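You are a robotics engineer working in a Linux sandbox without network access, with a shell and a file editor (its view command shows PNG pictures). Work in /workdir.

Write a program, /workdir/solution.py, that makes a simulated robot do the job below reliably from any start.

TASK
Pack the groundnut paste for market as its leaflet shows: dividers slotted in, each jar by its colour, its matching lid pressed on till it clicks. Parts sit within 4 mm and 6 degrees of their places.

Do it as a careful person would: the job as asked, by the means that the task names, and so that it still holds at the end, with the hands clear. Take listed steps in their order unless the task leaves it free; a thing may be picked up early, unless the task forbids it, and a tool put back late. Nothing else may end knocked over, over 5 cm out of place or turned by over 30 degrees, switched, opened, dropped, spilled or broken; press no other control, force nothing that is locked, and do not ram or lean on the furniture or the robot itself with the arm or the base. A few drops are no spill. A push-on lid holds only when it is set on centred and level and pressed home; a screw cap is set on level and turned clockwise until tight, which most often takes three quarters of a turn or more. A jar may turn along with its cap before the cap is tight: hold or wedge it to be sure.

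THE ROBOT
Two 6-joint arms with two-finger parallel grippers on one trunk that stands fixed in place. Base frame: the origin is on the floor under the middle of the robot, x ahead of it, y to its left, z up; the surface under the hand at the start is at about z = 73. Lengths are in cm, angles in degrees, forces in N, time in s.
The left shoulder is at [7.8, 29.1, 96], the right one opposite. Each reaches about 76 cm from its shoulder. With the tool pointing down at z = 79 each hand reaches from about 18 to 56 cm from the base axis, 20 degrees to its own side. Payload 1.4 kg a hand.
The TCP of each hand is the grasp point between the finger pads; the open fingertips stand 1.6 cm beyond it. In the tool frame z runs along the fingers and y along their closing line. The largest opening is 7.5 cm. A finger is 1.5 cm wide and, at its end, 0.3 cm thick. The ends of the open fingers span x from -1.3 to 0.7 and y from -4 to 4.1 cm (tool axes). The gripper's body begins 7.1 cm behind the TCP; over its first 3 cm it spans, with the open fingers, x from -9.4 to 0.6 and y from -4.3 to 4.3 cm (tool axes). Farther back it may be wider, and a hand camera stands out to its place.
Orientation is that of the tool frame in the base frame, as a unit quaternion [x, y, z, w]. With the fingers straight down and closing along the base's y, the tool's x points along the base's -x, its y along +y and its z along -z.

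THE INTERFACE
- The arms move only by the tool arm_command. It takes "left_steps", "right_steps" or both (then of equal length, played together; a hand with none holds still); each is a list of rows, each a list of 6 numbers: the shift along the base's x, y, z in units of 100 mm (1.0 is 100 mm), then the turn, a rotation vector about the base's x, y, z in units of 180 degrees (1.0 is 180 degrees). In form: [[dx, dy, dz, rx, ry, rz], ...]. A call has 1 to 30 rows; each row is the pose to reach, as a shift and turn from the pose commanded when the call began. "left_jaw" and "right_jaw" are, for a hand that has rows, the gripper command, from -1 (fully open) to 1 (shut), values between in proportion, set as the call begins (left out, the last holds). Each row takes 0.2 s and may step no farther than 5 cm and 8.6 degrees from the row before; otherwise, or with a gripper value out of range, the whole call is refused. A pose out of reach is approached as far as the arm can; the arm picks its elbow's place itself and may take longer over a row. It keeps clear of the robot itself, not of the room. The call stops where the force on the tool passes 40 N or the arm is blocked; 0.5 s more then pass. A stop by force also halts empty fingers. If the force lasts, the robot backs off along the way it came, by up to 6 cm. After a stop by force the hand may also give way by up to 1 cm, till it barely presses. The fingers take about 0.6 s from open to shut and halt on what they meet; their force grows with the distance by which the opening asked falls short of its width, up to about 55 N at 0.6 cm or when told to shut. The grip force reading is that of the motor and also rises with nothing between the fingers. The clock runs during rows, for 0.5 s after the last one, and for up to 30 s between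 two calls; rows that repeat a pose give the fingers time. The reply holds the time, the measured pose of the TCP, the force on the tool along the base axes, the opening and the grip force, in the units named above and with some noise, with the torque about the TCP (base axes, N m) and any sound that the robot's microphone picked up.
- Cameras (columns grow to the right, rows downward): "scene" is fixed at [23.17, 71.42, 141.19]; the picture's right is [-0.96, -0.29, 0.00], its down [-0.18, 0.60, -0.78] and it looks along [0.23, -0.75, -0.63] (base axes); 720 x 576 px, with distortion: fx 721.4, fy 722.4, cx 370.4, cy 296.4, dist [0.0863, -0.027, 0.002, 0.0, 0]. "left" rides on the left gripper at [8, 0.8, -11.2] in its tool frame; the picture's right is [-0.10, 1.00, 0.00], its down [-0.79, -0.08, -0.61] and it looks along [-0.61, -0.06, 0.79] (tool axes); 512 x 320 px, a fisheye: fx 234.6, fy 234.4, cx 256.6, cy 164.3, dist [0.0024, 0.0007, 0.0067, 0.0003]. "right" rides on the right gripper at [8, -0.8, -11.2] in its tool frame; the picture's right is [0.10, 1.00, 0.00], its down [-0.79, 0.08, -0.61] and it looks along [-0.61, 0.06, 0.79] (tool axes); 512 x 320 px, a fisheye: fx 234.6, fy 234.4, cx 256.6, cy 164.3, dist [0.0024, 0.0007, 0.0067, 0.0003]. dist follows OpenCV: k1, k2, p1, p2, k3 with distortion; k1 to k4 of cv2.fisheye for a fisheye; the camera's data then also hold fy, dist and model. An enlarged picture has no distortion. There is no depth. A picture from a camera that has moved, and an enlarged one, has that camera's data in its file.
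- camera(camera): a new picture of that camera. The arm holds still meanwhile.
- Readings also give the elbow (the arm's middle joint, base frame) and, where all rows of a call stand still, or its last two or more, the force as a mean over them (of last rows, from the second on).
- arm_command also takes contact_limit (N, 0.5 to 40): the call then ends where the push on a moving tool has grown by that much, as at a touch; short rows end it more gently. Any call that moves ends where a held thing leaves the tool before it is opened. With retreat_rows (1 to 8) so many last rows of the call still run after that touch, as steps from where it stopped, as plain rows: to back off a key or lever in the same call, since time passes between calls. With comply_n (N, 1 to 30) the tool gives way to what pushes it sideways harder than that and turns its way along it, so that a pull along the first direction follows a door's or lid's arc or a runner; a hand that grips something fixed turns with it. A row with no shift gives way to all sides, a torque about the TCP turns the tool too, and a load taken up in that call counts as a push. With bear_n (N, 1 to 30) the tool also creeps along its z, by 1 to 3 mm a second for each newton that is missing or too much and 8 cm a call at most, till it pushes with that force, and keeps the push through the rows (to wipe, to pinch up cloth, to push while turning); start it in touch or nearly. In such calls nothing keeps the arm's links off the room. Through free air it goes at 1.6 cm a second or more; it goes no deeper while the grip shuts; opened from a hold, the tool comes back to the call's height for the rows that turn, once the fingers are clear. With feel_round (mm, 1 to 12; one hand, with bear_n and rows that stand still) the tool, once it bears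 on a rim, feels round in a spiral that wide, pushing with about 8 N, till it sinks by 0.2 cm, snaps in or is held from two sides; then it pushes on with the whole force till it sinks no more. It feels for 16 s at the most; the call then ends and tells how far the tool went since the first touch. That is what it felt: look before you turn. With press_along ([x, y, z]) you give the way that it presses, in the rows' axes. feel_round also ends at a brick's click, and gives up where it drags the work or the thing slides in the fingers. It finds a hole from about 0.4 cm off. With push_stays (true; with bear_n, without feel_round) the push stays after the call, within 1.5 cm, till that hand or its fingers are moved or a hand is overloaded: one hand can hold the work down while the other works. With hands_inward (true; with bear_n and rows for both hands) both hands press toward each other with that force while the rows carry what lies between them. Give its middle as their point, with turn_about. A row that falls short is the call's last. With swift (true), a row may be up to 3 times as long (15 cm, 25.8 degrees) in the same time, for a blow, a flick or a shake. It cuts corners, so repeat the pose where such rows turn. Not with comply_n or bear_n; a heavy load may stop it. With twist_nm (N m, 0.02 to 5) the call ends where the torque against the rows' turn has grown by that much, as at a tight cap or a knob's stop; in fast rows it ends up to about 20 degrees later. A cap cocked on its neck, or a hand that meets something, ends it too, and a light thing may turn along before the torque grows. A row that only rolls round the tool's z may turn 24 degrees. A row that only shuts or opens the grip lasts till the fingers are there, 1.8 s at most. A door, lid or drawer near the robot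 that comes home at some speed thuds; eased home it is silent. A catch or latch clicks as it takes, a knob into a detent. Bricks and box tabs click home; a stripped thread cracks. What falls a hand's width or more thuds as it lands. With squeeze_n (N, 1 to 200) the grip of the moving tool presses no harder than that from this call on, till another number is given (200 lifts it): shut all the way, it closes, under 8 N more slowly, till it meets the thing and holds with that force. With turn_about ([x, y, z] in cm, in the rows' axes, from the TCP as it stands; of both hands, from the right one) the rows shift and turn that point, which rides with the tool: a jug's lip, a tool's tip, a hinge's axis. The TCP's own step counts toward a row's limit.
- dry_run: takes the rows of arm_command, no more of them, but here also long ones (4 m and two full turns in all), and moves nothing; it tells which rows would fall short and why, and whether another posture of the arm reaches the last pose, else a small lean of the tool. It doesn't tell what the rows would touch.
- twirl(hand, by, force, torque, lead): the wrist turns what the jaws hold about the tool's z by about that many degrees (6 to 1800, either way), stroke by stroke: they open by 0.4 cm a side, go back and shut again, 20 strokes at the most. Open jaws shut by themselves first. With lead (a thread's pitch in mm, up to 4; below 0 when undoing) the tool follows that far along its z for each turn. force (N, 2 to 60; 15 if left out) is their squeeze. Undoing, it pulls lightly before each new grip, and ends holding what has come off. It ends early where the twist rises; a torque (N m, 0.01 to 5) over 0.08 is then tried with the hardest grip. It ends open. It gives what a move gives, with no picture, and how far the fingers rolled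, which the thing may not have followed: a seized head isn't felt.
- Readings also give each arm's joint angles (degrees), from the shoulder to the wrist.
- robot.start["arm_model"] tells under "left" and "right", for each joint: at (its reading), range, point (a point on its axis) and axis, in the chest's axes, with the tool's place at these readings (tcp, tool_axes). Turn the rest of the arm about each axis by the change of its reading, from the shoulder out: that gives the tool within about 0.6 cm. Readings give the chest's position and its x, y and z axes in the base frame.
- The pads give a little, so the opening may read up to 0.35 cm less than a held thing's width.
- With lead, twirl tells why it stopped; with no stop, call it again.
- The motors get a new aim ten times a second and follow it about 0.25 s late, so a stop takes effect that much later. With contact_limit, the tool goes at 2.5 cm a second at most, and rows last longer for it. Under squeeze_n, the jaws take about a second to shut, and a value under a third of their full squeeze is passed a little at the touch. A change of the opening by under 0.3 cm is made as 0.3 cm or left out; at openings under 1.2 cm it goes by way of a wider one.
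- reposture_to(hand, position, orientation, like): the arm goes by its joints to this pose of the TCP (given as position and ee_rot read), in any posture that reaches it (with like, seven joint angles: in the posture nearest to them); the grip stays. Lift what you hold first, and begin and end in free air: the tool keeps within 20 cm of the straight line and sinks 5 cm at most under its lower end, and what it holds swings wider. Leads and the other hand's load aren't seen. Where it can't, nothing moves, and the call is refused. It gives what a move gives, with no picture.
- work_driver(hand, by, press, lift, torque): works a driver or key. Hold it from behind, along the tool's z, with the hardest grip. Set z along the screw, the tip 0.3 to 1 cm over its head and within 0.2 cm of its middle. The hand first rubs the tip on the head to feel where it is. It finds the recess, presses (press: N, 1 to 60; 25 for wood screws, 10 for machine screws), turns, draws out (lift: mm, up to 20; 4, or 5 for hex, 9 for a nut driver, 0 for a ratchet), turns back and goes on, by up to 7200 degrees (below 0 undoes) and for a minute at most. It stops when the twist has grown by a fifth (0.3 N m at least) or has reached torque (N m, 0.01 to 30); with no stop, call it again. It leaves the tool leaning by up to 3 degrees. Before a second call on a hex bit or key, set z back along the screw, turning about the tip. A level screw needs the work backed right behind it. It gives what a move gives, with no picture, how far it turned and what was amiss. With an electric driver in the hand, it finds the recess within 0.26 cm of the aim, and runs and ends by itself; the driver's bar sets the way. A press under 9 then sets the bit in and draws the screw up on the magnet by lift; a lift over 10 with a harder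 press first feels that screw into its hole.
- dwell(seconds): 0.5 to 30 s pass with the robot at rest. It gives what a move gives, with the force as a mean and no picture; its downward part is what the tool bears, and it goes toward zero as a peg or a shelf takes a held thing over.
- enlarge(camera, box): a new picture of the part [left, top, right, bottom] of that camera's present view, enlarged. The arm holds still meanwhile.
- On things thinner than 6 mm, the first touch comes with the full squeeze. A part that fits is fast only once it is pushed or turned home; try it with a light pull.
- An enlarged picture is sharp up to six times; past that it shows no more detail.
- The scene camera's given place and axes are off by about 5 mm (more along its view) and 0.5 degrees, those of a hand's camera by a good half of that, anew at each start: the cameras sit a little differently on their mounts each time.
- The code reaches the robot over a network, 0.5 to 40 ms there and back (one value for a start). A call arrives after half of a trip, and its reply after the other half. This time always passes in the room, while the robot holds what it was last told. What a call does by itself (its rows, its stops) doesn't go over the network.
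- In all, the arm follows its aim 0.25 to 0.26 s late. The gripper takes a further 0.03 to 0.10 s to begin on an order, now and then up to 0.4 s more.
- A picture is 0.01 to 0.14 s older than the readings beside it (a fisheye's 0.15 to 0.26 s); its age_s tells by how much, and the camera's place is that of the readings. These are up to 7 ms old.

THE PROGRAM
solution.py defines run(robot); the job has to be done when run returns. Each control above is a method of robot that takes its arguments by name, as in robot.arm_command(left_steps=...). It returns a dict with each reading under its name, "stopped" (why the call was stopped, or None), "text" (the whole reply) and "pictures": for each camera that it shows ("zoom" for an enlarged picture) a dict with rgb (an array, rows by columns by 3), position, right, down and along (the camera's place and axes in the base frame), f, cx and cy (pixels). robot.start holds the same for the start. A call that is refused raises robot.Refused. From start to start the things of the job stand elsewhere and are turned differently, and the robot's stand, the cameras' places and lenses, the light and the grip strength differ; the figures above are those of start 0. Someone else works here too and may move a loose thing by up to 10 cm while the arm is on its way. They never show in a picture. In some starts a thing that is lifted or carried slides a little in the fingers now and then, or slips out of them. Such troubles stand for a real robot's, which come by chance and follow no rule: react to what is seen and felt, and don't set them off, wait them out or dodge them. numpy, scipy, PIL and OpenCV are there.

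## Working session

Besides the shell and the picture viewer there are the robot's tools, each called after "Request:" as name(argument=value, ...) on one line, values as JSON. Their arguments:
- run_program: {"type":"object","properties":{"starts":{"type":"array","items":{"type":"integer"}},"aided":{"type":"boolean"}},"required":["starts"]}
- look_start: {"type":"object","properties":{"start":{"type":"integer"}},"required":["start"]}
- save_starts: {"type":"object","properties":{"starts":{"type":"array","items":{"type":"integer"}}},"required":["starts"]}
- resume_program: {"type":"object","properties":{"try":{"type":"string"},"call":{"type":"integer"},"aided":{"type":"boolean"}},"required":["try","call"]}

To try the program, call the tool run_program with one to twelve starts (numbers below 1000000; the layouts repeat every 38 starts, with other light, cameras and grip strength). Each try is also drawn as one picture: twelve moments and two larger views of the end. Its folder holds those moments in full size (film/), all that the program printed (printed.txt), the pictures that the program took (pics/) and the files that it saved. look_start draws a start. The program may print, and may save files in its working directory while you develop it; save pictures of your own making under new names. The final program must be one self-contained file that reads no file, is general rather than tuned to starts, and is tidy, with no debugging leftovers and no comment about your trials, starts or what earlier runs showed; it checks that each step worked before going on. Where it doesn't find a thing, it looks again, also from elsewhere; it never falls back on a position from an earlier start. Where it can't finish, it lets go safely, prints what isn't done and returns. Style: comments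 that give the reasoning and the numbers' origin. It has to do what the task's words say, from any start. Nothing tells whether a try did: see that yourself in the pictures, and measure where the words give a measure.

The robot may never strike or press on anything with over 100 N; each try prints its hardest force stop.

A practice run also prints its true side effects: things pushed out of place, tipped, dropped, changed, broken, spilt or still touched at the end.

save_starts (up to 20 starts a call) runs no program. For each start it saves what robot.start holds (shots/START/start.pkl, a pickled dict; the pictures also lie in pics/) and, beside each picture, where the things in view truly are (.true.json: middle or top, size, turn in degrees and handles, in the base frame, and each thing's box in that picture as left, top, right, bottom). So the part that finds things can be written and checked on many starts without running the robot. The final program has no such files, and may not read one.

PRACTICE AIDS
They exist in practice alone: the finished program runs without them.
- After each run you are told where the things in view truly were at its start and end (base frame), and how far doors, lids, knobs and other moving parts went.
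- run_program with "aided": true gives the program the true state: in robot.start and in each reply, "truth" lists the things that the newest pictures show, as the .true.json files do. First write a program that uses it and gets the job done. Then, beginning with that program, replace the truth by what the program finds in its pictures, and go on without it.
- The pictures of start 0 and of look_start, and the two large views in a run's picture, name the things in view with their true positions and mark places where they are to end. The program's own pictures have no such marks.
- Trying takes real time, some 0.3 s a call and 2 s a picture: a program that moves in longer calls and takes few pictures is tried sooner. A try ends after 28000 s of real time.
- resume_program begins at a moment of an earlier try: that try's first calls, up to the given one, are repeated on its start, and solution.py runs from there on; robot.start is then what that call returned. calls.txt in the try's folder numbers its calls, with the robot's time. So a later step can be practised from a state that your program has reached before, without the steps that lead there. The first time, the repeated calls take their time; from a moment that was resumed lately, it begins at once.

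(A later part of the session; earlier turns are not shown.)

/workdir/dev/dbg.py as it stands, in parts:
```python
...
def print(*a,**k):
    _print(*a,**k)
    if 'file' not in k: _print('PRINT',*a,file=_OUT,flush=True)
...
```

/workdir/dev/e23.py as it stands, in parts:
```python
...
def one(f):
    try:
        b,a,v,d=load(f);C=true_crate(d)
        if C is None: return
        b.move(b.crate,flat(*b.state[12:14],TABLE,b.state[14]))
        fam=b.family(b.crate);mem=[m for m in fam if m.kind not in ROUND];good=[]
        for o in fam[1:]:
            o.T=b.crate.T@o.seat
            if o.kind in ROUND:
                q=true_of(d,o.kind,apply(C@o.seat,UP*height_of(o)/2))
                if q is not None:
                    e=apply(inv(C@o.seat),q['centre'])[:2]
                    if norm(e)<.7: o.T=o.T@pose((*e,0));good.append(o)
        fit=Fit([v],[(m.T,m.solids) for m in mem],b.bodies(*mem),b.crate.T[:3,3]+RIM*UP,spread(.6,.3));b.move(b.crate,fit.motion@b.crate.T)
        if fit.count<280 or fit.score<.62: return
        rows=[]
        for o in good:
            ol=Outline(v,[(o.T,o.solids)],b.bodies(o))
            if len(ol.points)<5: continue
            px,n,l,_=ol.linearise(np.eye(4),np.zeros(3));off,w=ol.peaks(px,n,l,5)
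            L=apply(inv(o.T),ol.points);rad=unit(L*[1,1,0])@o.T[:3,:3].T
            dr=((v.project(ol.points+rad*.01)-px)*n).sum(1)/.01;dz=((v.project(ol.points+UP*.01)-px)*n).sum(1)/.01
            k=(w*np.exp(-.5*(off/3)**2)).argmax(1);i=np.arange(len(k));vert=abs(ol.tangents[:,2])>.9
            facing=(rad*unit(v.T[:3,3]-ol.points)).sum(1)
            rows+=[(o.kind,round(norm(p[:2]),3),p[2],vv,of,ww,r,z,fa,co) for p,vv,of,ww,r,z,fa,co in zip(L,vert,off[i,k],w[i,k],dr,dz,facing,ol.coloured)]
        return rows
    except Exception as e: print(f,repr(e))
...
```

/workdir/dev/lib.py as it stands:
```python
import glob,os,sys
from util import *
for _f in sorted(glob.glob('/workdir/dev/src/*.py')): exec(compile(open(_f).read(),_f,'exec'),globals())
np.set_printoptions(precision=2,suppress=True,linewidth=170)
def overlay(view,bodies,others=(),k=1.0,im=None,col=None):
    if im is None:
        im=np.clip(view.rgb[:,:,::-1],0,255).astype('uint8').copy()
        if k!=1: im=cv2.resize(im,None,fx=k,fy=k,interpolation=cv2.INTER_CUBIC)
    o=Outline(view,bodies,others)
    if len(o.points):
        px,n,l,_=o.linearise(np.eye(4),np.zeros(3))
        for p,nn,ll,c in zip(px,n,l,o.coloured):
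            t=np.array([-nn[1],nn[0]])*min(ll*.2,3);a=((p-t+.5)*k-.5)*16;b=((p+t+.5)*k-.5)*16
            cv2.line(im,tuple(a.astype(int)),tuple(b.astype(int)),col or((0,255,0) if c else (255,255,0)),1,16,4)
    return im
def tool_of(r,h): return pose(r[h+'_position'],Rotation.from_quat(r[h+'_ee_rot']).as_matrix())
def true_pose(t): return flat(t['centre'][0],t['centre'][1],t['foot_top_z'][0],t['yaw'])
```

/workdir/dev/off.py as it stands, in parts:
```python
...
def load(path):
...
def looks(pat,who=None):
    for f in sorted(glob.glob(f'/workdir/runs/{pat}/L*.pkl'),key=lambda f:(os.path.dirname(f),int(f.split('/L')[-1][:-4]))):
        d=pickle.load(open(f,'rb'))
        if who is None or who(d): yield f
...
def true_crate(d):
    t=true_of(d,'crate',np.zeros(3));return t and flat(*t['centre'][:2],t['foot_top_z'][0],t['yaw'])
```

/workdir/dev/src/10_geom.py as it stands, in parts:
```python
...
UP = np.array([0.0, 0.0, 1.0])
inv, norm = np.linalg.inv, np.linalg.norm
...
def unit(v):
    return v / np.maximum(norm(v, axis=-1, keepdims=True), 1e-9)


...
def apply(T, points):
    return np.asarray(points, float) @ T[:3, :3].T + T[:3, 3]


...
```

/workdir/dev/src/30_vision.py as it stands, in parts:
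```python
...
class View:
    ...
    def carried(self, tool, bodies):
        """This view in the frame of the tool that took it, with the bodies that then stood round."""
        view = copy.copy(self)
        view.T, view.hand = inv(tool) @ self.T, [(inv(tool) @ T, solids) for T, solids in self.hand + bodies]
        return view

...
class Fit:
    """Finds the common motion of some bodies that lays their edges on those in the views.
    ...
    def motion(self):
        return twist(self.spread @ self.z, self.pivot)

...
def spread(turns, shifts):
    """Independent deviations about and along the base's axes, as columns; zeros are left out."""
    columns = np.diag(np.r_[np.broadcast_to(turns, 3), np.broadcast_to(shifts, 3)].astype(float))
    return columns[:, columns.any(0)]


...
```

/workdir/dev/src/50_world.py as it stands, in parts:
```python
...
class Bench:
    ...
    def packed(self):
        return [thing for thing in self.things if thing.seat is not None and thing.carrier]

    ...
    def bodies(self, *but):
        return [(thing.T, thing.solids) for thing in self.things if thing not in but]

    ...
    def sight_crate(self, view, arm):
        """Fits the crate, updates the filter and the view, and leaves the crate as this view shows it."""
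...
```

```bash
cd /workdir/dev; sed -i 's/apply(C@o.seat,UP\*height_of(o)\/2)/apply(C@o.seat,UP*o.height\/2)/' e2[03].py; cat > e25.py <<'E'
from off import *
import multiprocessing as mp
def one(fs):
    V=[];S=[]
    for f in fs:
        b,a,v,d=load(f)
        if V: b.crate.T@=np.eye(4)
        b.sight_crate(v,a);V.append(v);S.append(b.crate.T)
    V=[v.carried(T@inv(b.crate.T),[]) for v,T in zip(V,S)];C=true_crate(d);out=[]
    if C is None: return []
    for t in b.packed():
        if t.kind!='capped': continue
        tr=min((apply(inv(C@t.seat),q['centre'])[:2] for q in d['truth'] if 'paste jar' in q['name']),key=norm)
        P=b.crate.T@t.seat;row=[]
        x=unit((P[:3,3]-np.mean([v.T[:3,3] for v in V],0))*[1,1,0]);M=np.array([x,np.cross(UP,x)])@b.crate.T[:3,:2]
        for vs,sol,sp,P0 in ((V,t.solids,spread([.3,.3,0],[.2,.2,.09]),t.T),(V,t.solids,spread(0,[.25,.25,.02]),P),(V,t.solids[-1:],spread(0,[.25,.25,.02]),P),(V,t.solids[-1:],spread(0,[.25,.25,.2]),P),(V[:1],t.solids[-1:],spread(0,[.25,.25,.02]),P),(V[1:],t.solids[-1:],spread(0,[.25,.25,.02]),P)):
            ft=Fit(vs,[(P0,sol)],b.bodies(t)+([(P0,t.solids[:-1])] if len(sol)==1 else []),P[:3,3]+UP,sp)
            e=apply(inv(P)@ft.motion@P0,UP*3.1);row.append([*(M@(e[:2]-tr)),e[2]-3.1,ft.score,ft.count])
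        out.append((fs[0].split('/')[-2][-1],row))
    return out
if __name__=='__main__':
    F=list(looks('029_*',lambda d:d['who'][:2]==('over_crate','inspect') and any(t[0]=='capped' for t in d['things'])))
    with mp.Pool(2) as p: R=[x for r in p.map(one,list(zip(F[::2],F[1::2]))) for x in r]
    E=np.array([r[1] for r in R]);print(E.shape)
    for i in range(E.shape[1]): print(i,'mean',E[:,i].mean(0),'sd',E[:,i,:3].std(0),'rms %.3f'%np.sqrt((E[:,i,:2]**2).sum(1).mean()),'max %.2f'%norm(E[:,i,:2],axis=1).max())
    for s in sorted({r[0] for r in R}): print(s,[np.mean([r[1][i][:3] for r in R if r[0]==s],0) for i in(0,2,3)])
E
OMP_NUM_THREADS=1 python3 e25.py; grep -n "INSPECT" -B9 ../runs/029_start5/log.txt | tail -10 | cut -c1-110
```

```text
(78, 6, 5)
0 mean [  0.     0.01   0.02   0.56 134.62] sd [0.08 0.07 0.04] rms 0.110 max 0.38
1 mean [  0.02   0.01   0.     0.56 135.42] sd [0.08 0.07 0.  ] rms 0.111 max 0.42
2 mean [ 0.    0.    0.    0.69 83.01] sd [0.06 0.06 0.  ] rms 0.088 max 0.18
3 mean [-0.    0.01  0.01  0.7  83.44] sd [0.08 0.06 0.06] rms 0.100 max 0.31
4 mean [ 0.01  0.01  0.    0.65 41.76] sd [0.08 0.07 0.  ] rms 0.108 max 0.43
5 mean [-0.05 -0.01  0.    0.67 42.12] sd [0.19 0.1  0.  ] rms 0.216 max 1.00
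0 [array([-0.03,  0.02,  0.03]), array([-0.03,  0.02,  0.  ]), array([-0.02,  0.01, -0.  ])]
2 [array([-0.02,  0.01,  0.03]), array([-0.02,  0.02,  0.  ]), array([-0.02,  0.02,  0.  ])]
5 [array([-0.04, -0.03,  0.07]), array([ 0.  , -0.05,  0.  ]), array([-0.04, -0.04,  0.08])]
7 [array([0.04, 0.04, 0.  ]), array([ 0.02,  0.05, -0.  ]), array([ 0.03,  0.05, -0.01])]
9 [array([ 0.04,  0.01, -0.  ]), array([ 0.02,  0.  , -0.  ]), array([ 0.02,  0.  , -0.01])]
535-  DONE yellow jar with its lid [ 0.01  0.17 -0.02  0.01  0.17 -0.02] 1421.1
536-    [336] crate0 score 0.69 n 357 z 1.7 [-0.21  0.44 -0.1   0.07  0.13 -0.14]
537-    [337] crate0 score 0.65 n 469 z 1.4 [-0.29  0.11 -0.15 -0.17 -0.14 -0.02]
538-    [338] red jar with its lid score 0.59 n 174 z 0.2 [ 0.04  0.05  0.   -0.    0.    0.  ]
539-    [339] red jar with its lid score 0.52 n 169 z 0.2 [ 0.03 -0.04  0.    0.    0.01  0.  ]
540-    [340] red jar with its lid score 0.44 n 103 z 0.3 [-0.01 -0.04  0.   -0.01 -0.01  0.03]
541-    [341] yellow jar with its lid score 0.39 n 82 z 0.4 [-0.    0.    0.   -0.01  0.02  0.03]
542-    [342] yellow jar with its lid score 0.51 n 145 z 0.4 [ 0.07 -0.02  0.   -0.04  0.06 -0.  ]
543-    [343] yellow jar with its lid score 0.21 n 56 z 0.3 [ 0.03 -0.01  0.   -0.02 -0.01  0.02]
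544:INSPECT  c[-1 2 1][-1 4] c[1 1 1][1 2] c[1 0 1][0 0] c[0 2 0][-1 2] c[0 0 1][-1 0] c[1 -2 1][1 1]
```

```bash
cd /workdir/dev && wc -l src/*.py && cat src/00_head.py src/10_geom.py src/20_shapes.py
```

```text
   21 src/00_head.py
  190 src/10_geom.py
  120 src/20_shapes.py
  258 src/30_vision.py
  101 src/35_search.py
  207 src/40_arm.py
  133 src/50_world.py
  124 src/60_plan.py
  234 src/70_survey.py
  324 src/80_skills.py
  152 src/90_job.py
 1864 total
"""Pack a market crate of groundnut paste as its leaflet shows.

The order is the leaflet's: the long divider, the two short ones, the red jars
along the red wall, the yellow jars along the yellow wall, the red lids, the
yellow lids.

The slots leave 1 mm of play, while the hands truly lie up to 1 cm and 6 degrees
from their readings. So the scene camera only gives a rough map, and every grasp
and every setting down is steered by the hand's own camera, which sees the held
part and its place in one picture. Lengths are in cm and angles in degrees.
"""
import contextlib
import copy
import itertools

import cv2
import numpy as np
from scipy.optimize import linear_sum_assignment
from scipy.spatial import ConvexHull
from scipy.spatial.transform import Rotation


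# ---------------------------------------------------------------------------
# Rigid poses, as 4 x 4 matrices
# ---------------------------------------------------------------------------

UP = np.array([0.0, 0.0, 1.0])
inv, norm = np.linalg.inv, np.linalg.norm


def sin(angle):
    return np.sin(np.radians(angle))


def cos(angle):
    return np.cos(np.radians(angle))


def wrap(angle):
    return (angle + 180.0) % 360.0 - 180.0


def bearing(v):
    return np.degrees(np.arctan2(v[1], v[0]))


def toward(angle):
    return np.array([cos(angle), sin(angle), 0.0])


def unit(v):
    return v / np.maximum(norm(v, axis=-1, keepdims=True), 1e-9)


def turn(axis, angle):
    """Rotation matrix about the x, y or z axis (0, 1 or 2)."""
    i, j = (axis + 1) % 3, (axis + 2) % 3
    R = np.eye(3)
    R[i, i] = R[j, j] = cos(angle)
    R[j, i] = sin(angle)
    R[i, j] = -R[j, i]
    return R


def rotation(vector):
    return Rotation.from_rotvec(vector, degrees=True).as_matrix()


def rotvec(R):
    return Rotation.from_matrix(R).as_rotvec(degrees=True)


def pose(p=(0, 0, 0), R=np.eye(3)):
    T = np.eye(4)
    T[:3, :3], T[:3, 3] = R, p
    return T


def flat(x, y, z, yaw=0.0):
    return pose((x, y, z), turn(2, yaw))


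def apply(T, points):
    return np.asarray(points, float) @ T[:3, :3].T + T[:3, 3]


def shifted(T, shift):
    return pose(shift) @ T


def raised(T, height):
    return shifted(T, UP * height)


def yaw_of(T):
    return bearing(T[:3, 0])


def tilt_of(T):
    return np.degrees(np.arccos(np.clip(T[2, 2], -1, 1)))


def twist(v, pivot):
    """The motion that turns by v[:3] about the pivot and shifts by v[3:]."""
    R = rotation(v[:3])
    return pose(pivot + v[3:] - R @ pivot, R)


def between(A, B, t):
    R = rotation(t * rotvec(B[:3, :3] @ A[:3, :3].T)) @ A[:3, :3]
    return pose(A[:3, 3] + t * (B[:3, 3] - A[:3, 3]), R)


def gap(A, B):
    """Distance and angle between two poses."""
    return norm(B[:3, 3] - A[:3, 3]), norm(rotvec(B[:3, :3] @ A[:3, :3].T))


def righting(axis):
    """The smallest rotation that sets this axis upright."""
    about = np.cross(axis, UP)
    return rotation(unit(about) * np.degrees(np.arctan2(norm(about), axis[2])))


# ---------------------------------------------------------------------------
# Solids: each can be hit by rays and can list points along its edges
# ---------------------------------------------------------------------------

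EDGE_STEP = 0.45


class Block:
    """A convex solid with flat faces, whose edges are rounded by `bevel`.

    With a `seam` of 1 or -1 its top or bottom face joins another block without a visible edge.
    """

    def __init__(self, corners, stuff, bevel=0.0, seam=0):
        self.corners = np.array(corners, float)
        self.stuff = self.top = stuff
        self.planes = np.unique(ConvexHull(self.corners).equations.round(6), axis=0)
        on = abs(self.corners @ self.planes[:, :3].T + self.planes[:, 3]) < 1e-4
        rows = []
        for a, b in itertools.combinations(range(len(self.corners)), 2):
            faces = self.planes[on[a] & on[b], :3]
            if len(faces) == 2 and faces[0] @ faces[1] < 0.9 and (faces[:, 2] * seam).max() < 0.9:
                span = self.corners[b] - self.corners[a]
                n = round(norm(span) / EDGE_STEP)
                # Only the short edges across a board tell where it ends, so they count threefold.
                spots = (np.arange(n) + 0.5) / n if n > 1 else (0.28, 0.5, 0.72)
                rows += [(self.corners[a] + span * spot, unit(span), *faces, np.full(3, bevel)) for spot in spots]
        self._edges = np.array(rows).transpose(1, 0, 2)

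    def edges(self, eye):
        """Points, tangents, the normals of the two faces that meet there, and the rounding."""
        return self._edges

    def hit(self, eye, rays):
        """Distance along each ray to the solid (inf for a miss), and the normal there."""
        slope = rays @ self.planes[:, :3].T
        slope[abs(slope) < 1e-9] = 1e-9
        t = -(self.planes[:, :3] @ eye + self.planes[:, 3]) / slope
        entries = np.where(slope < 0, t, -np.inf)
        enter, leave = entries.max(1), np.where(slope > 0, t, np.inf).min(1)
        return np.where((enter < leave) & (enter > 0), enter, np.inf), self.planes[entries.argmax(1), :3]

    def distance(self, points):
        return (points @ self.planes[:, :3].T + self.planes[:, 3]).max(1)


def box(xs, ys, zs, stuff, bevel=0.0, seam=0):
    return Block(list(itertools.product(xs, ys, zs)), stuff, bevel, seam)


class Drum:
    """An upright cylinder round the z axis."""

    def __init__(self, radius, zs, stuff, top=None, bevel=(0.0, 0.0)):
        self.radius, self.zs, self.stuff, self.top, self.bevel = radius, zs, stuff, top or stuff, bevel
        self.corners = np.array(list(itertools.product((-radius, radius), (-radius, radius), zs)))

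    def edges(self, eye):
        around = np.array([toward(a) for a in np.arange(0, 360, 9)])
        rows = [(self.radius * n + z * UP, np.cross(UP, n), n, sign * UP, np.full(3, bevel))
                for z, sign, bevel in zip(self.zs, (-1, 1), self.bevel) for n in around]
        if norm(eye[:2]) > self.radius:
            half = np.degrees(np.arccos(self.radius / norm(eye[:2])))
            count = round((self.zs[1] - self.zs[0]) / EDGE_STEP)
            for n in (toward(bearing(eye) + half), toward(bearing(eye) - half)):
                for i in range(count):
                    z = self.zs[0] + (self.zs[1] - self.zs[0]) * (i + 0.5) / count
                    rows.append((self.radius * n + z * UP, UP, n, n, np.zeros(3)))
        return np.array(rows).transpose(1, 0, 2)

    def hit(self, eye, rays):
        a = np.maximum((rays[:, :2] ** 2).sum(1), 1e-12)
        b = rays[:, :2] @ eye[:2]
        square = b * b - a * (eye[:2] @ eye[:2] - self.radius ** 2)
        root = np.sqrt(np.maximum(square, 0))
        climb = np.where(abs(rays[:, 2]) < 1e-9, 1e-9, rays[:, 2])
        caps = (np.array(self.zs)[:, None] - eye[2]) / climb
        side, cap = (-b - root) / a, caps.min(0)
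        enter, leave = np.maximum(side, cap), np.minimum((-b + root) / a, caps.max(0))
        normal = np.where((cap > side)[:, None], -np.sign(climb)[:, None] * UP,
                          unit((eye + rays * side[:, None]) * [1, 1, 0]))
        return np.where((square > 0) & (enter < leave) & (enter > 0), enter, np.inf), normal

    def distance(self, points):
        return np.maximum(norm(points[:, :2], axis=1) - self.radius,
                          np.maximum(self.zs[0] - points[:, 2], points[:, 2] - self.zs[1]))


# ---------------------------------------------------------------------------
# The things of the job. Their sizes were measured in enlarged pictures.
# ---------------------------------------------------------------------------

TABLE = 73.0
# The crate: x runs along it, y toward its red wall, z up from the table.
CRATE_X, CRATE_Y, RIM = 10.7, 7.4, 4.6
WALL, LINER, FLOOR, SLOT = 0.6, 0.5, 0.8, 0.8
CROSS_X = 3.3           # the short dividers' slots lie this far from the middle
CELL_X, CELL_Y = 6.6, 3.3
# Dividers: x runs along them, z up from their lower edge.
LONG, SHORT, BOARD, BOARD_H = 20.0, 13.4, 0.6, 3.6
LENGTH = {"long": LONG, "short": SHORT}
RACK_PITCH, RACK_FLOOR = 4.2, 0.8
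JAR_R, JAR_H, NECK_R, FOIL_R, SHOULDER, LABEL = 2.7, 6.2, 2.35, 2.17, 4.95, (1.3, 4.55)
LID_R, LID_H = 2.7, 1.6
LID_SEAT = 5.0          # a lid that is home has its lower edge at the jar's shoulder
# The leaflet is an A3 sheet that leans back by 30 degrees; x runs away from the robot.
LEAFLET_Y, LEAFLET_BACK, LEAFLET_H = 21.0, 15.0, 26.0

# Each stuff's colour as log(R/G) and log(G/B): these hardly change with the
# light, and only the difference between two stuffs is ever used.
STUFFS = {
    "table": (0.28, 0.10), "wood": (0.30, 0.35), "pale": (0.20, 0.30), "red": (1.15, -0.15),
    "yellow": (0.25, 1.45), "paste": (0.48, 0.75), "foil": (0.0, -0.15), "dark": (0.0, -0.15),
    "paper": (0.0, -0.1), "hidden": (0.0, 0.0),
}
STUFF_ID = {name: i for i, name in enumerate(STUFFS)}
CHROMA = np.array(list(STUFFS.values()))


def crate_shape():
    x, y, zs = CRATE_X - WALL, CRATE_Y - WALL, (FLOOR, RIM)
    parts = [box((-CRATE_X, CRATE_X), (-CRATE_Y, CRATE_Y), (0, FLOOR), "wood", 0.05)]
    for s, paint in ((1, "red"), (-1, "yellow")):
        parts.append(box((-CRATE_X, CRATE_X), (s * y, s * CRATE_Y), zs, paint, 0.05))
        parts.append(box((s * x, s * CRATE_X), (-y, y), zs, "wood", 0.05))
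        for xs in ((-x, -CROSS_X - SLOT / 2), (-CROSS_X + SLOT / 2, CROSS_X - SLOT / 2), (CROSS_X + SLOT / 2, x)):
            parts.append(box(xs, (s * (y - LINER), s * y), zs, "wood", 0.1))
        for ys in ((LINER - y, -SLOT / 2), (SLOT / 2, y - LINER)):
            parts.append(box((s * (x - LINER), s * x), ys, zs, "wood", 0.1))
    return parts


def divider_shape(length, stuff="pale"):
    """The long one is notched twice from above, a short one once from below."""
    ys, half, end = (-BOARD / 2, BOARD / 2), BOARD_H / 2, length / 2
    notches, whole, cut, side = ((-CROSS_X, CROSS_X), (0, half), (half, BOARD_H), 1) if length == LONG else \
        ((0,), (half, BOARD_H), (0, half), -1)
    stops = [-end] + [x + s * SLOT / 2 for x in notches for s in (-1, 1)] + [end]
    teeth = [box(xs, ys, cut, stuff, seam=-side) for xs in zip(stops[::2], stops[1::2])]
    return [box((-end, end), ys, whole, stuff, seam=side)] + teeth


def jar_shape(colour):
    return [Drum(JAR_R, (0, LABEL[0]), "paste", bevel=(0.15, 0)), Drum(JAR_R, LABEL, colour),
            Drum(JAR_R, (LABEL[1], SHOULDER), "paste", bevel=(0, 0.2)),
            Drum(NECK_R, (SHOULDER, JAR_H - 0.01), "paste", bevel=(0, 0.2)),
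            Drum(FOIL_R, (JAR_H - 0.01, JAR_H), "paste", "foil")]


def lid_shape(colour):
    return [Drum(LID_R, (0, LID_H), colour, bevel=(0.05, 0.1))]


def capped_shape(colour):
    return jar_shape(colour)[:3] + [Drum(LID_R, (LID_SEAT, LID_SEAT + LID_H), colour, bevel=(0.05, 0.1))]


def rack_shape():
    rails = [box((-5, 5), (k * RACK_PITCH + s * 0.4, k * RACK_PITCH + s * 0.9), (RACK_FLOOR, 1.8), "table")
             for k in (-1, 0, 1) for s in (-1, 1)]
    return [box((-5, 5), (-5.5, 5.5), (0, RACK_FLOOR), "table")] + rails


CRATE = crate_shape()
LEAFLET = [Block([(x, s * LEAFLET_Y, z) for x, z in ((0, 0), (LEAFLET_BACK, 0), (LEAFLET_BACK, LEAFLET_H))
                  for s in (-1, 1)], "paper")]
SHAPES = {"crate": lambda _: CRATE, "leaflet": lambda _: LEAFLET, "rack": lambda _: rack_shape(),
          "long": lambda _: divider_shape(LONG), "short": lambda _: divider_shape(SHORT),
          "jar": jar_shape, "lid": lid_shape, "capped": capped_shape}
ROUND = ("jar", "lid", "capped")
# Plainer solids, for keeping clear of things.
HULLS = {
    "crate": [box((-CRATE_X, CRATE_X), (-CRATE_Y, CRATE_Y), (0, FLOOR), "wood")]
    + [box((-CRATE_X, CRATE_X), (s * CRATE_Y, s * (CRATE_Y - WALL - LINER)), (0, RIM), "wood") for s in (-1, 1)]
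    + [box((s * CRATE_X, s * (CRATE_X - WALL - LINER)), (-CRATE_Y, CRATE_Y), (0, RIM), "wood") for s in (-1, 1)],
    "leaflet": LEAFLET,
    "rack": [box((-5, 5), (-5.5, 5.5), (0, 1.8), "wood")],
    "long": [box((-LONG / 2, LONG / 2), (-BOARD / 2, BOARD / 2), (0, BOARD_H), "pale")],
    "short": [box((-SHORT / 2, SHORT / 2), (-BOARD / 2, BOARD / 2), (0, BOARD_H), "pale")],
    "jar": [Drum(JAR_R, (0, JAR_H), "paste")],
    "lid": [Drum(LID_R, (0, LID_H), "paste")],
    "capped": [Drum(JAR_R, (0, LID_SEAT + LID_H), "paste")],
}


def finger_shape(side, stuff, grow=0.0):
    """A finger in tool axes with its pad on the plane y = 0, as a tip and a root.

    Each level gives z, the far end of the finger along x, and its thickness. A mask
    is grown all round, except for the gap through which a divider's far end shows.
    """
    levels = [(1.55, -0.4, 0.25, -1), (-1.3, -3.1, 0.8, 0), (-5.3, -8.0, 2.4, 2.7), (-6.4, -9.2, 2.4, 2.7)]
    rings = [[(x, side * y, z + (grow if z > 0 else 0)) for x in (0.65 + grow, back - grow) for y in (inner * grow, thick + grow)]
             for z, back, thick, inner in levels]
    return [Block(rings[0] + rings[1], stuff), Block(rings[1] + rings[2] + rings[3], stuff)]


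PINCH = (0.0, 0.0, 0.8)     # where the pads meet what they hold
FINGERS = {side: finger_shape(side, "dark") for side in (-1, 1)}
FINGER_MASKS = {side: finger_shape(side, "hidden", 0.15) for side in (-1, 1)}
PALM_MASK = [box((-9.4, 0.9), (-6.4, 6.4), (-25, -6.0), "hidden")]


def hand_mask(tool, opening):
    """The bodies by which a hand hides things from its own camera."""
    return [(tool, PALM_MASK)] + [(tool @ pose((0, s * opening / 2, 0)), FINGER_MASKS[s]) for s in (-1, 1)]
```

```bash
cd /workdir/dev && cat src/30_vision.py src/35_search.py
```

```text
# ---------------------------------------------------------------------------
# Fitting solids to pictures
# ---------------------------------------------------------------------------

class View:
    """A picture with its camera's pose (x right, y down, z along)."""

    def __init__(self, picture):
        axes = np.array([picture["right"], picture["down"], picture["along"]], float).T
        self.T = pose(picture["position"], Rotation.from_matrix(axes).as_matrix())
        self.f = np.array([picture["f"], picture.get("fy", picture["f"])], float)
        self.centre = np.array([picture["cx"], picture["cy"]], float)
        self.dist, self.model = picture.get("dist"), picture.get("model")
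        self.rgb = cv2.GaussianBlur(np.asarray(picture["rgb"], np.float32), (0, 0), 0.7)
        self.size = np.array(self.rgb.shape[1::-1])
        # Of a hand's camera: the arm's joint readings, and the bodies of the hand.
        self.joints, self.hand = None, []

    def project(self, points):
        """Pixels of points of the base frame; those behind the camera land far outside."""
        Y = apply(inv(self.T), points)
        xy = Y[..., :2] / np.maximum(Y[..., 2:], 0.05)
        r2 = np.minimum((xy ** 2).sum(-1, keepdims=True), 400)
        if self.model == "fisheye":
            angle = np.arctan(np.sqrt(r2))
            xy = unit(xy) * angle * (1 + sum(k * angle ** (2 * i + 2) for i, k in enumerate(self.dist)))
        elif self.dist is not None:
            k1, k2, p1, p2, k3 = self.dist
            r2, x, y = np.minimum(r2, 1), xy[..., :1], xy[..., 1:]
            xy = xy * (1 + k1 * r2 + k2 * r2 ** 2 + k3 * r2 ** 3) + np.concatenate(
                [2 * p1 * x * y + p2 * (r2 + 2 * x * x), p1 * (r2 + 2 * y * y) + 2 * p2 * x * y], -1)
        return np.where(Y[..., 2:] > 0.5, xy * self.f + self.centre, -1e4)

    def carried(self, tool, bodies):
        """This view in the frame of the tool that took it, with the bodies that then stood round."""
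        view = copy.copy(self)
        view.T, view.hand = inv(tool) @ self.T, [(inv(tool) @ T, solids) for T, solids in self.hand + bodies]
        return view

    def inside(self, pixels, margin=0):
        return ((pixels >= margin) & (pixels <= self.size - 1 - margin)).all(-1)


def sample(image, pixels):
    """The image's values at an array of pixels (any shape, x and y last)."""
    flat_pixels = pixels.reshape(-1, 2).astype(np.float32)
    # cv2.remap takes maps of under 32767 rows and columns, so they are folded.
    padded = np.zeros((-(-len(flat_pixels) // 1024) * 1024, 2), np.float32)
    padded[:len(flat_pixels)] = flat_pixels
    values = cv2.remap(image, padded.reshape(-1, 1024, 2), None, cv2.INTER_LINEAR, borderMode=cv2.BORDER_REPLICATE)
    return values.reshape(len(padded), -1)[:len(flat_pixels)].reshape(pixels.shape[:-1] + image.shape[2:])


def features(rgb):
    """Log brightness and the two log colour ratios; the 8 calms the grain of dark pixels."""
    r, g, b = np.moveaxis(np.log(rgb + 8.0), -1, 0)
    return np.stack([(r + g) / 2, r - g, g - b], -1)


def cast(scene, eye, rays):
    """What each ray meets first in a scene of (pose, solids): distance, stuff, normal, index of the body."""
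    far = np.full(len(rays), np.inf)
    stuff, normal, body = np.zeros(len(rays), int), np.tile(UP, (len(rays), 1)), np.full(len(rays), -1)
    for index, (T, solids) in enumerate(scene):
        local_eye, local_rays = apply(inv(T), eye), rays @ T[:3, :3]
        for solid in solids:
            t, n = solid.hit(local_eye, local_rays)
            nearer = t < far
            if nearer.any():
                far[nearer], normal[nearer], body[nearer] = t[nearer], n[nearer] @ T[:3, :3].T, index
                stuff[nearer] = np.where(n[nearer, 2] > 0.9, STUFF_ID[solid.top], STUFF_ID[solid.stuff])
    return far, stuff, normal, body


class Outline:
    """The edges of some bodies that a view should show, and the change of colour across each."""

    def __init__(self, view, bodies, others):
        eye = view.T[:3, 3]
        points, tangents, outward = [], [], []
        for T, solids in bodies:
            local_eye = apply(inv(T), eye)
            for solid in solids:
                X, t, n1, n2, bevel = solid.edges(local_eye)
                sight = unit(X - local_eye)
                front1, front2 = (n1 * sight).sum(1) < 1e-3, (n2 * sight).sum(1) < 1e-3
                # A rounded edge shows where the line of sight grazes it or, seen
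                # from the front, in the middle of its rounding.
                out = unit(np.cross(sight, t))
                out *= np.sign((out * (n1 + n2)).sum(1))[:, None]
                out = np.where((front1 & front2)[:, None], unit(n1 + n2), out)
                X, corner = X + bevel * (out - n1 - n2), X + 0.02 * (n1 + n2)
                points.append(apply(T, X[front1 | front2]))
                tangents.append(t[front1 | front2] @ T[:3, :3].T)
                outward.append(apply(T, corner[front1 | front2]))
        X, t, corner = np.vstack(points), np.vstack(tangents), np.vstack(outward)
        scene = list(bodies) + list(others) + view.hand
        keep = np.flatnonzero(view.inside(view.project(X), 4))
        keep = keep[cast(scene, eye, unit(corner[keep] - eye))[0] > norm(corner[keep] - eye, axis=1) - 0.2]
        # Coinciding edges of touching solids count once.
        keep = keep[np.unique(np.round(np.c_[X[keep] / 0.12, abs(t[keep]) * 2]), axis=0, return_index=True)[1]]
        X, t = X[keep], t[keep]
        depth = norm(X - eye, axis=1)
        across = np.cross(unit(X - eye), t)
        slant = norm(across, axis=1)
        aside = unit(across) * np.maximum(0.09, 1.5 * depth / view.f[0])[:, None]
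        (far_a, stuff_a, normal_a, body_a), (far_b, stuff_b, normal_b, body_b) = (
            cast(scene, eye, unit(X + s * aside - eye)) for s in (-1, 1))
        own = ((body_a >= 0) & (body_a < len(bodies))) | ((body_b >= 0) & (body_b < len(bodies)))
        with np.errstate(invalid="ignore"):
            differs = (stuff_a != stuff_b) | ((normal_a * normal_b).sum(1) < 0.6) | (abs(far_a - far_b) > 1.5)
        keep = (own & differs & (np.minimum(far_a, far_b) > depth - 2.0) & (slant > 0.2)
                & (stuff_a != STUFF_ID["hidden"]) & (stuff_b != STUFF_ID["hidden"]))
        self.view, self.points, self.tangents, self.aside = view, X[keep], t[keep], aside[keep]
        self.step = CHROMA[stuff_b[keep]] - CHROMA[stuff_a[keep]]
        self.coloured = norm(self.step, axis=1) > 0.4
        # Bare wood is brighter than the table and the fingers; elsewhere the sign is unknown.
        light = [np.isin(s[keep], (STUFF_ID["pale"], STUFF_ID["wood"])) for s in (stuff_a, stuff_b)]
        pale_top = [(s[keep] == STUFF_ID["pale"]) & (n[keep, 2] > 0.8) for s, n in ((stuff_a, normal_a), (stuff_b, normal_b))]
        dark = [s[keep] == STUFF_ID["dark"] for s in (stuff_a, stuff_b)]
        self.sign = np.sign(pale_top[1] * 1.0 - pale_top[0] + (light[1] & dark[0]) - (light[0] & dark[1]))

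    def linearise(self, motion, pivot):
        """Pixels, edge normals, edge lengths and the pixels' change with a further twist."""
        X = apply(motion, self.points)
        pixels = self.view.project(X)
        along = self.view.project(X + self.tangents @ motion[:3, :3].T * 0.05) - pixels
        normals = unit(along[:, ::-1] * [-1, 1])
        normals *= np.sign(((self.view.project(X + self.aside) - pixels) * normals).sum(1))[:, None]
        change = np.stack([(self.view.project(apply(twist(e * 0.01, pivot), X)) - pixels) / 0.01 for e in np.eye(6)], -1)
        return pixels, normals, norm(along, axis=1) * EDGE_STEP / 0.05, change

    def match(self, jump):
        """How well a jump of features (..., edges, 3) suits each edge, from 0 to 1."""
        size = np.maximum((self.step ** 2).sum(1), 1e-6)
        by_colour = np.clip((jump[..., 1:] * self.step).sum(-1) / size / 0.5, 0, 1)
        contrast = np.where(self.sign == 0, norm(jump, axis=-1), jump[..., 0] * self.sign)
        return np.where(self.coloured, by_colour, np.clip(contrast / 0.3, 0, 1) * np.where(self.sign == 0, 0.4, 0.7))

    def peaks(self, pixels, normals, lengths, reach):
        """The four best steps of colour across each edge within reach: offsets (px) and weights."""
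        offsets = np.arange(-reach - 3, reach + 4)
        along = normals[:, ::-1] * [-1, 1] * np.minimum(lengths, 14)[:, None]
        grid = (pixels[:, None, None] + offsets[:, None, None] * normals[:, None, None]
                + np.linspace(-0.4, 0.4, 5)[:, None] * along[:, None, None])
        profile = sample(self.view.rgb, grid).mean(2)
        slope = norm(profile[:, 2:] - profile[:, :-2], axis=-1)[:, 1:-1]
        before, here, after = slope[:, :-2], slope[:, 1:-1], slope[:, 2:]
        tone = features(profile)
        weight = self.match((tone[:, 5:-1] - tone[:, 1:-5]).transpose(1, 0, 2)).T
        weight = weight * ((here >= before) & (here > after)) * self.view.inside(grid[:, 3:-3, 2], 2)
        exact = offsets[3:-3] + np.clip(0.5 * (after - before) / np.maximum(2 * here - before - after, 1e-6), -0.5, 0.5)
        best = np.argsort(-weight, 1)[:, :4]
        return np.take_along_axis(exact, best, 1), np.take_along_axis(weight, best, 1)


class Fit:
    """Finds the common motion of some bodies that lays their edges on those in the views.

    The motion is a twist about the pivot. `spread` (6 x k) holds its independent
    standard deviations as columns, so a fit can be tied to a plane or an axis.
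    `others` are bodies that stay put and only hide things or lie behind them.
    """

    def __init__(self, views, bodies, others, pivot, spread, seed=0):
        self.views, self.bodies, self.others, self.pivot, self.spread = views, bodies, others, pivot, spread
        self.z = np.zeros(spread.shape[1])      # the motion, in units of the spread's columns
        self.cov = np.eye(len(self.z))
        self.score, self.count = 0.0, 0         # the share and the number of the edge pieces that were found
        self._search(np.random.default_rng(seed))
        for reach in (7, 4):
            self._refine(reach)

    @property
    def motion(self):
        return twist(self.spread @ self.z, self.pivot)

    def _outlines(self):
        moved = [(self.motion @ T, solids) for T, solids in self.bodies]
        return [o for o in (Outline(view, moved, self.others) for view in self.views) if len(o.points)]

    def _linearise(self, outline):
        pixels, normals, lengths, change = outline.linearise(np.eye(4), self.pivot + (self.spread @ self.z)[3:])
        return pixels, normals, lengths, change @ self.spread

    def _search(self, rng):
        """Cross-entropy search: draw motions, keep the best, and look at ever finer detail."""
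        root = np.eye(len(self.z)) * 1.3
        tones = {id(view): features(view.rgb) for view in self.views}
        for stage in range(9):
            if stage % 3 == 0:
                start = self.z
                found = [(o, *self._linearise(o)) for o in self._outlines()]
            if not found:
                return
            draws = self.z + rng.standard_normal((400, len(self.z))) @ root.T
            draws[0] = self.z
            total, edges = np.zeros(len(draws)), 0
            for outline, pixels, normals, _, change in found:
                scatter = np.median(norm(np.einsum("ni,nij->nj", normals, change) @ root, axis=1))
                width = float(np.clip(scatter * 0.35, 1.5, 7))
                tone = cv2.GaussianBlur(tones[id(outline.view)], (0, 0), width * 0.6)
                at = pixels + (change @ (draws - start).T).transpose(2, 0, 1)
                jump = sample(tone, at + width * normals) - sample(tone, at - width * normals)
                total += (outline.match(jump) * outline.view.inside(at)).sum(1)
                edges += len(pixels)
            total = total / edges - 0.002 * (draws ** 2).sum(1)
            best = draws[np.argsort(-total)[:30]]
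            self.z = best[:12].mean(0)
            root = np.linalg.cholesky(0.8 * np.atleast_2d(np.cov(best.T)) + 0.2 * root @ root.T)

    def _refine(self, reach):
        """Least squares on the nearest suitable steps of colour, with a window that narrows."""
        rows, offsets, weights, ideal = [], [], [], []
        for outline in self._outlines():
            pixels, normals, lengths, change = self._linearise(outline)
            offset, weight = outline.peaks(pixels, normals, lengths, reach)
            rows.append(np.einsum("ni,nij->nj", normals, change))
            offsets.append(offset)
            weights.append(weight)
            ideal.append(np.where(outline.coloured, 1.0, np.where(outline.sign == 0, 0.4, 0.7)))
        if not rows:
            self.score, self.count = 0.0, 0
            return
        J, offset, weight, ideal = np.vstack(rows), np.vstack(offsets), np.vstack(weights), np.concatenate(ideal)
        step = np.zeros(len(self.z))
        for window in np.geomspace(reach / 2, 0.9, 8):
            miss = offset - (J @ step)[:, None]
            share = weight * np.exp(-0.5 * (miss / window) ** 2)
            trust = share.max(1) * share.sum(1) / (share.sum(1) + 0.05) / max(window, 1.2) ** 2
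            target = (share * offset).sum(1) / np.maximum(share.sum(1), 1e-9)
            info = J.T @ (J * trust[:, None]) + np.eye(len(self.z))
            step = np.linalg.solve(info, J.T @ (trust * target) - self.z)
        self.z, self.cov = self.z + step, inv(info)
        found = (weight * (abs(offset - (J @ step)[:, None]) < 1.6)).max(1)
        self.score, self.count = found.sum() / (ideal.sum() + 2), int((found > 0.2).sum())


def spread(turns, shifts):
    """Independent deviations about and along the base's axes, as columns; zeros are left out."""
    columns = np.diag(np.r_[np.broadcast_to(turns, 3), np.broadcast_to(shifts, 3)].astype(float))
    return columns[:, columns.any(0)]


def best_fit(views, bodies, others, pivot, spreads, enough):
    """Fits within ever wider spreads until the score is enough. Gives the best fit and its spread's index.

    Too narrow a spread may lay the edges on neighbouring ones, which shows as a
    middling score or as a motion of many standard deviations.
    """
    ranked = []
    for index, columns in enumerate(spreads):
        fit = Fit(views, bodies, others, pivot, columns, index)
        ranked.append((fit.score - 0.004 * max(0, fit.z @ fit.z - 9) - 0.02 * index, fit, index))
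        if ranked[-1][0] > enough:
            break
    return max(ranked, key=lambda entry: entry[0])[1:]


# ---------------------------------------------------------------------------
# Searching the whole bench for likely places, which a fit then has to confirm
# ---------------------------------------------------------------------------

GRID = 0.4
# All of the table that an arm can reach, and a little more.
GROUND = np.dstack(np.meshgrid(np.arange(10, 90, GRID), np.arange(-52, 52, GRID), [TABLE], indexing="ij"))


def strip(first, last, y):
    return [(x, y) for x in np.arange(first, last + 0.01, GRID)]


def rings(*radii):
    return [radius * toward(a)[:2] for radius in radii for a in range(0, 360, 15)]


def signs(thing, *load):
    """What a thing looks like from above: (look, height, spots, the share of them that must look so)."""
    kind, colour = thing.kind, thing.colour
    if kind in ("lid", "capped"):
        return [(colour, thing.height, rings(0.8, 1.6, 2.3), 1.0), ("not " + colour, thing.height, rings(3.3), 0.7)]
    if kind == "jar":
        # Rays to the plane of the label's lower edge cross the label on the near side only.
        return [("grey", JAR_H, rings(0.7, 1.3, 1.8), 1.0), ("not grey", JAR_H, rings(2.7), 1.0),
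                (colour, LABEL[0] + 0.3, rings(1.7, 2.4), 0.3)]
    if kind == "crate":
        x, y = CRATE_X - 0.5, CRATE_Y - WALL / 2
        return [("near red", RIM, strip(-x, x, y), 1.0), ("near yellow", RIM, strip(-x, x, -y), 1.0),
                ("not near red", RIM, strip(-x - 4, -x - 2, y) + strip(x + 2, x + 4, y) + strip(-x, x, y - 3), 1.0),
                ("not near yellow", RIM, strip(-x, x, 3 - y) + strip(-x, x, -y - 5), 1.0)]
    if kind == "leaflet":
        edge = [(0, y) for y in np.arange(-LEAFLET_Y, LEAFLET_Y, GRID)]
        beyond = [(0.6, s * (LEAFLET_Y + y)) for s in (-1, 1) for y in (0.8, 1.2, 1.6)]
        return [("paper", 0.3, np.add(edge, (0.6, 0)), 1.0), ("not paper", 0, np.add(edge, (-0.6, 0)), 1.0),
                ("not paper", 0.3, beyond, 1.0)]
    # A rack shows by the top edges of the dividers in it.
    top, edges, beside = RACK_FLOOR + BOARD_H, [], []
    for divider in load:
        half, y = LENGTH[divider.kind] / 2 - 0.3, (inv(thing.T) @ divider.T)[1, 3]
        edges.append(("near pale", top, strip(-half, half, y), 1.0))
        beside += strip(-half, half, y + 1.4) + strip(-half, half, y - 1.4)
        edges.append(("not pale", top, [(s * (half + x), y) for s in (-1, 1) for x in (1.5, 3.0)], 0.7))
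    return edges + [("not pale", top, beside, 0.45)]


class Overview:
    """Lays a view onto level planes and slides the signs of a thing over them."""

    def __init__(self, view):
        self.view = view
        # Colours are judged against the table's, which takes out the light and the camera's cast.
        tone, pixels = features(view.rgb), view.project(GROUND[30:140:3, 40:220:3])
        ground = sample(tone, pixels[view.inside(pixels)])
        ground = ground[ground[:, 1] > 0.1]
        light, red, yellow = np.moveaxis(tone - (np.median(ground, 0) if len(ground) else 0), -1, 0)

        def over(value, low, high):
            return np.clip((value - low) / (high - low), 0, 1).astype(np.float32)

        # The limits lie halfway between the colours measured on the table and on each stuff.
        grey = over(-red, 0.07, 0.17) * over(-yellow, 0.03, 0.15)
        self.looks = {"red": over(red, 0.2, 0.4) * over(-yellow, -0.4, -0.2), "yellow": over(yellow, 0.35, 0.6),
                      "grey": grey, "paper": grey * over(light, 0.3, 0.6),
                      "pale": over(light, 0.3, 0.55) * over(yellow, -0.15, -0.05) * over(-yellow, -0.7, -0.5)}

    def layer(self, look, height):
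        pixels = self.view.project(GROUND + height * UP)
        words = look.split()
        layer = sample(self.looks[words[-1]], pixels) * self.view.inside(pixels)
        if "near" in words:
            layer = cv2.dilate(layer, np.ones((3, 3)))
        return 1 - layer if "not" in words else layer

    def propose(self, family):
        """The likeliest poses of the first of these things, best first, as (likeness, pose)."""
        kind = family[0].kind
        groups = [(self.layer(look, height), np.array(spots), share) for look, height, spots, share in signs(*family)]
        yaws = (0,) if kind in ROUND else np.arange(-8, 9, 1) if kind == "leaflet" else np.arange(-180, 180, 4)
        best, best_yaw = np.zeros(GROUND.shape[:2], np.float32), np.zeros(GROUND.shape[:2])
        for yaw in yaws:
            likeness = 1.0
            for layer, spots, share in groups:
                cells = np.rint(spots @ turn(2, yaw)[:2, :2].T / GRID).astype(int)
                reach = abs(cells).max()
                kernel = np.zeros((2 * reach + 1,) * 2, np.float32)
                np.add.at(kernel, tuple((cells + reach).T), 1 / len(cells))
                likeness = likeness * np.minimum(cv2.filter2D(layer, -1, kernel, borderType=cv2.BORDER_CONSTANT) / share, 1)
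            best_yaw[likeness > best] = yaw
            best = np.maximum(best, likeness)
        found = []
        while len(found) < 6 and best.max() > 0.25:
            spot = GROUND.reshape(-1, 3)[best.argmax()]
            away = norm(GROUND - spot, axis=-1)
            # The middle of a flat peak.
            peak = GROUND[(away < 1.5) & (best > 0.95 * best.max())].mean(0)
            found.append((best.max(), flat(*peak, best_yaw.flat[best.argmax()])))
            best[away < 3.5] = 0
        return found
```

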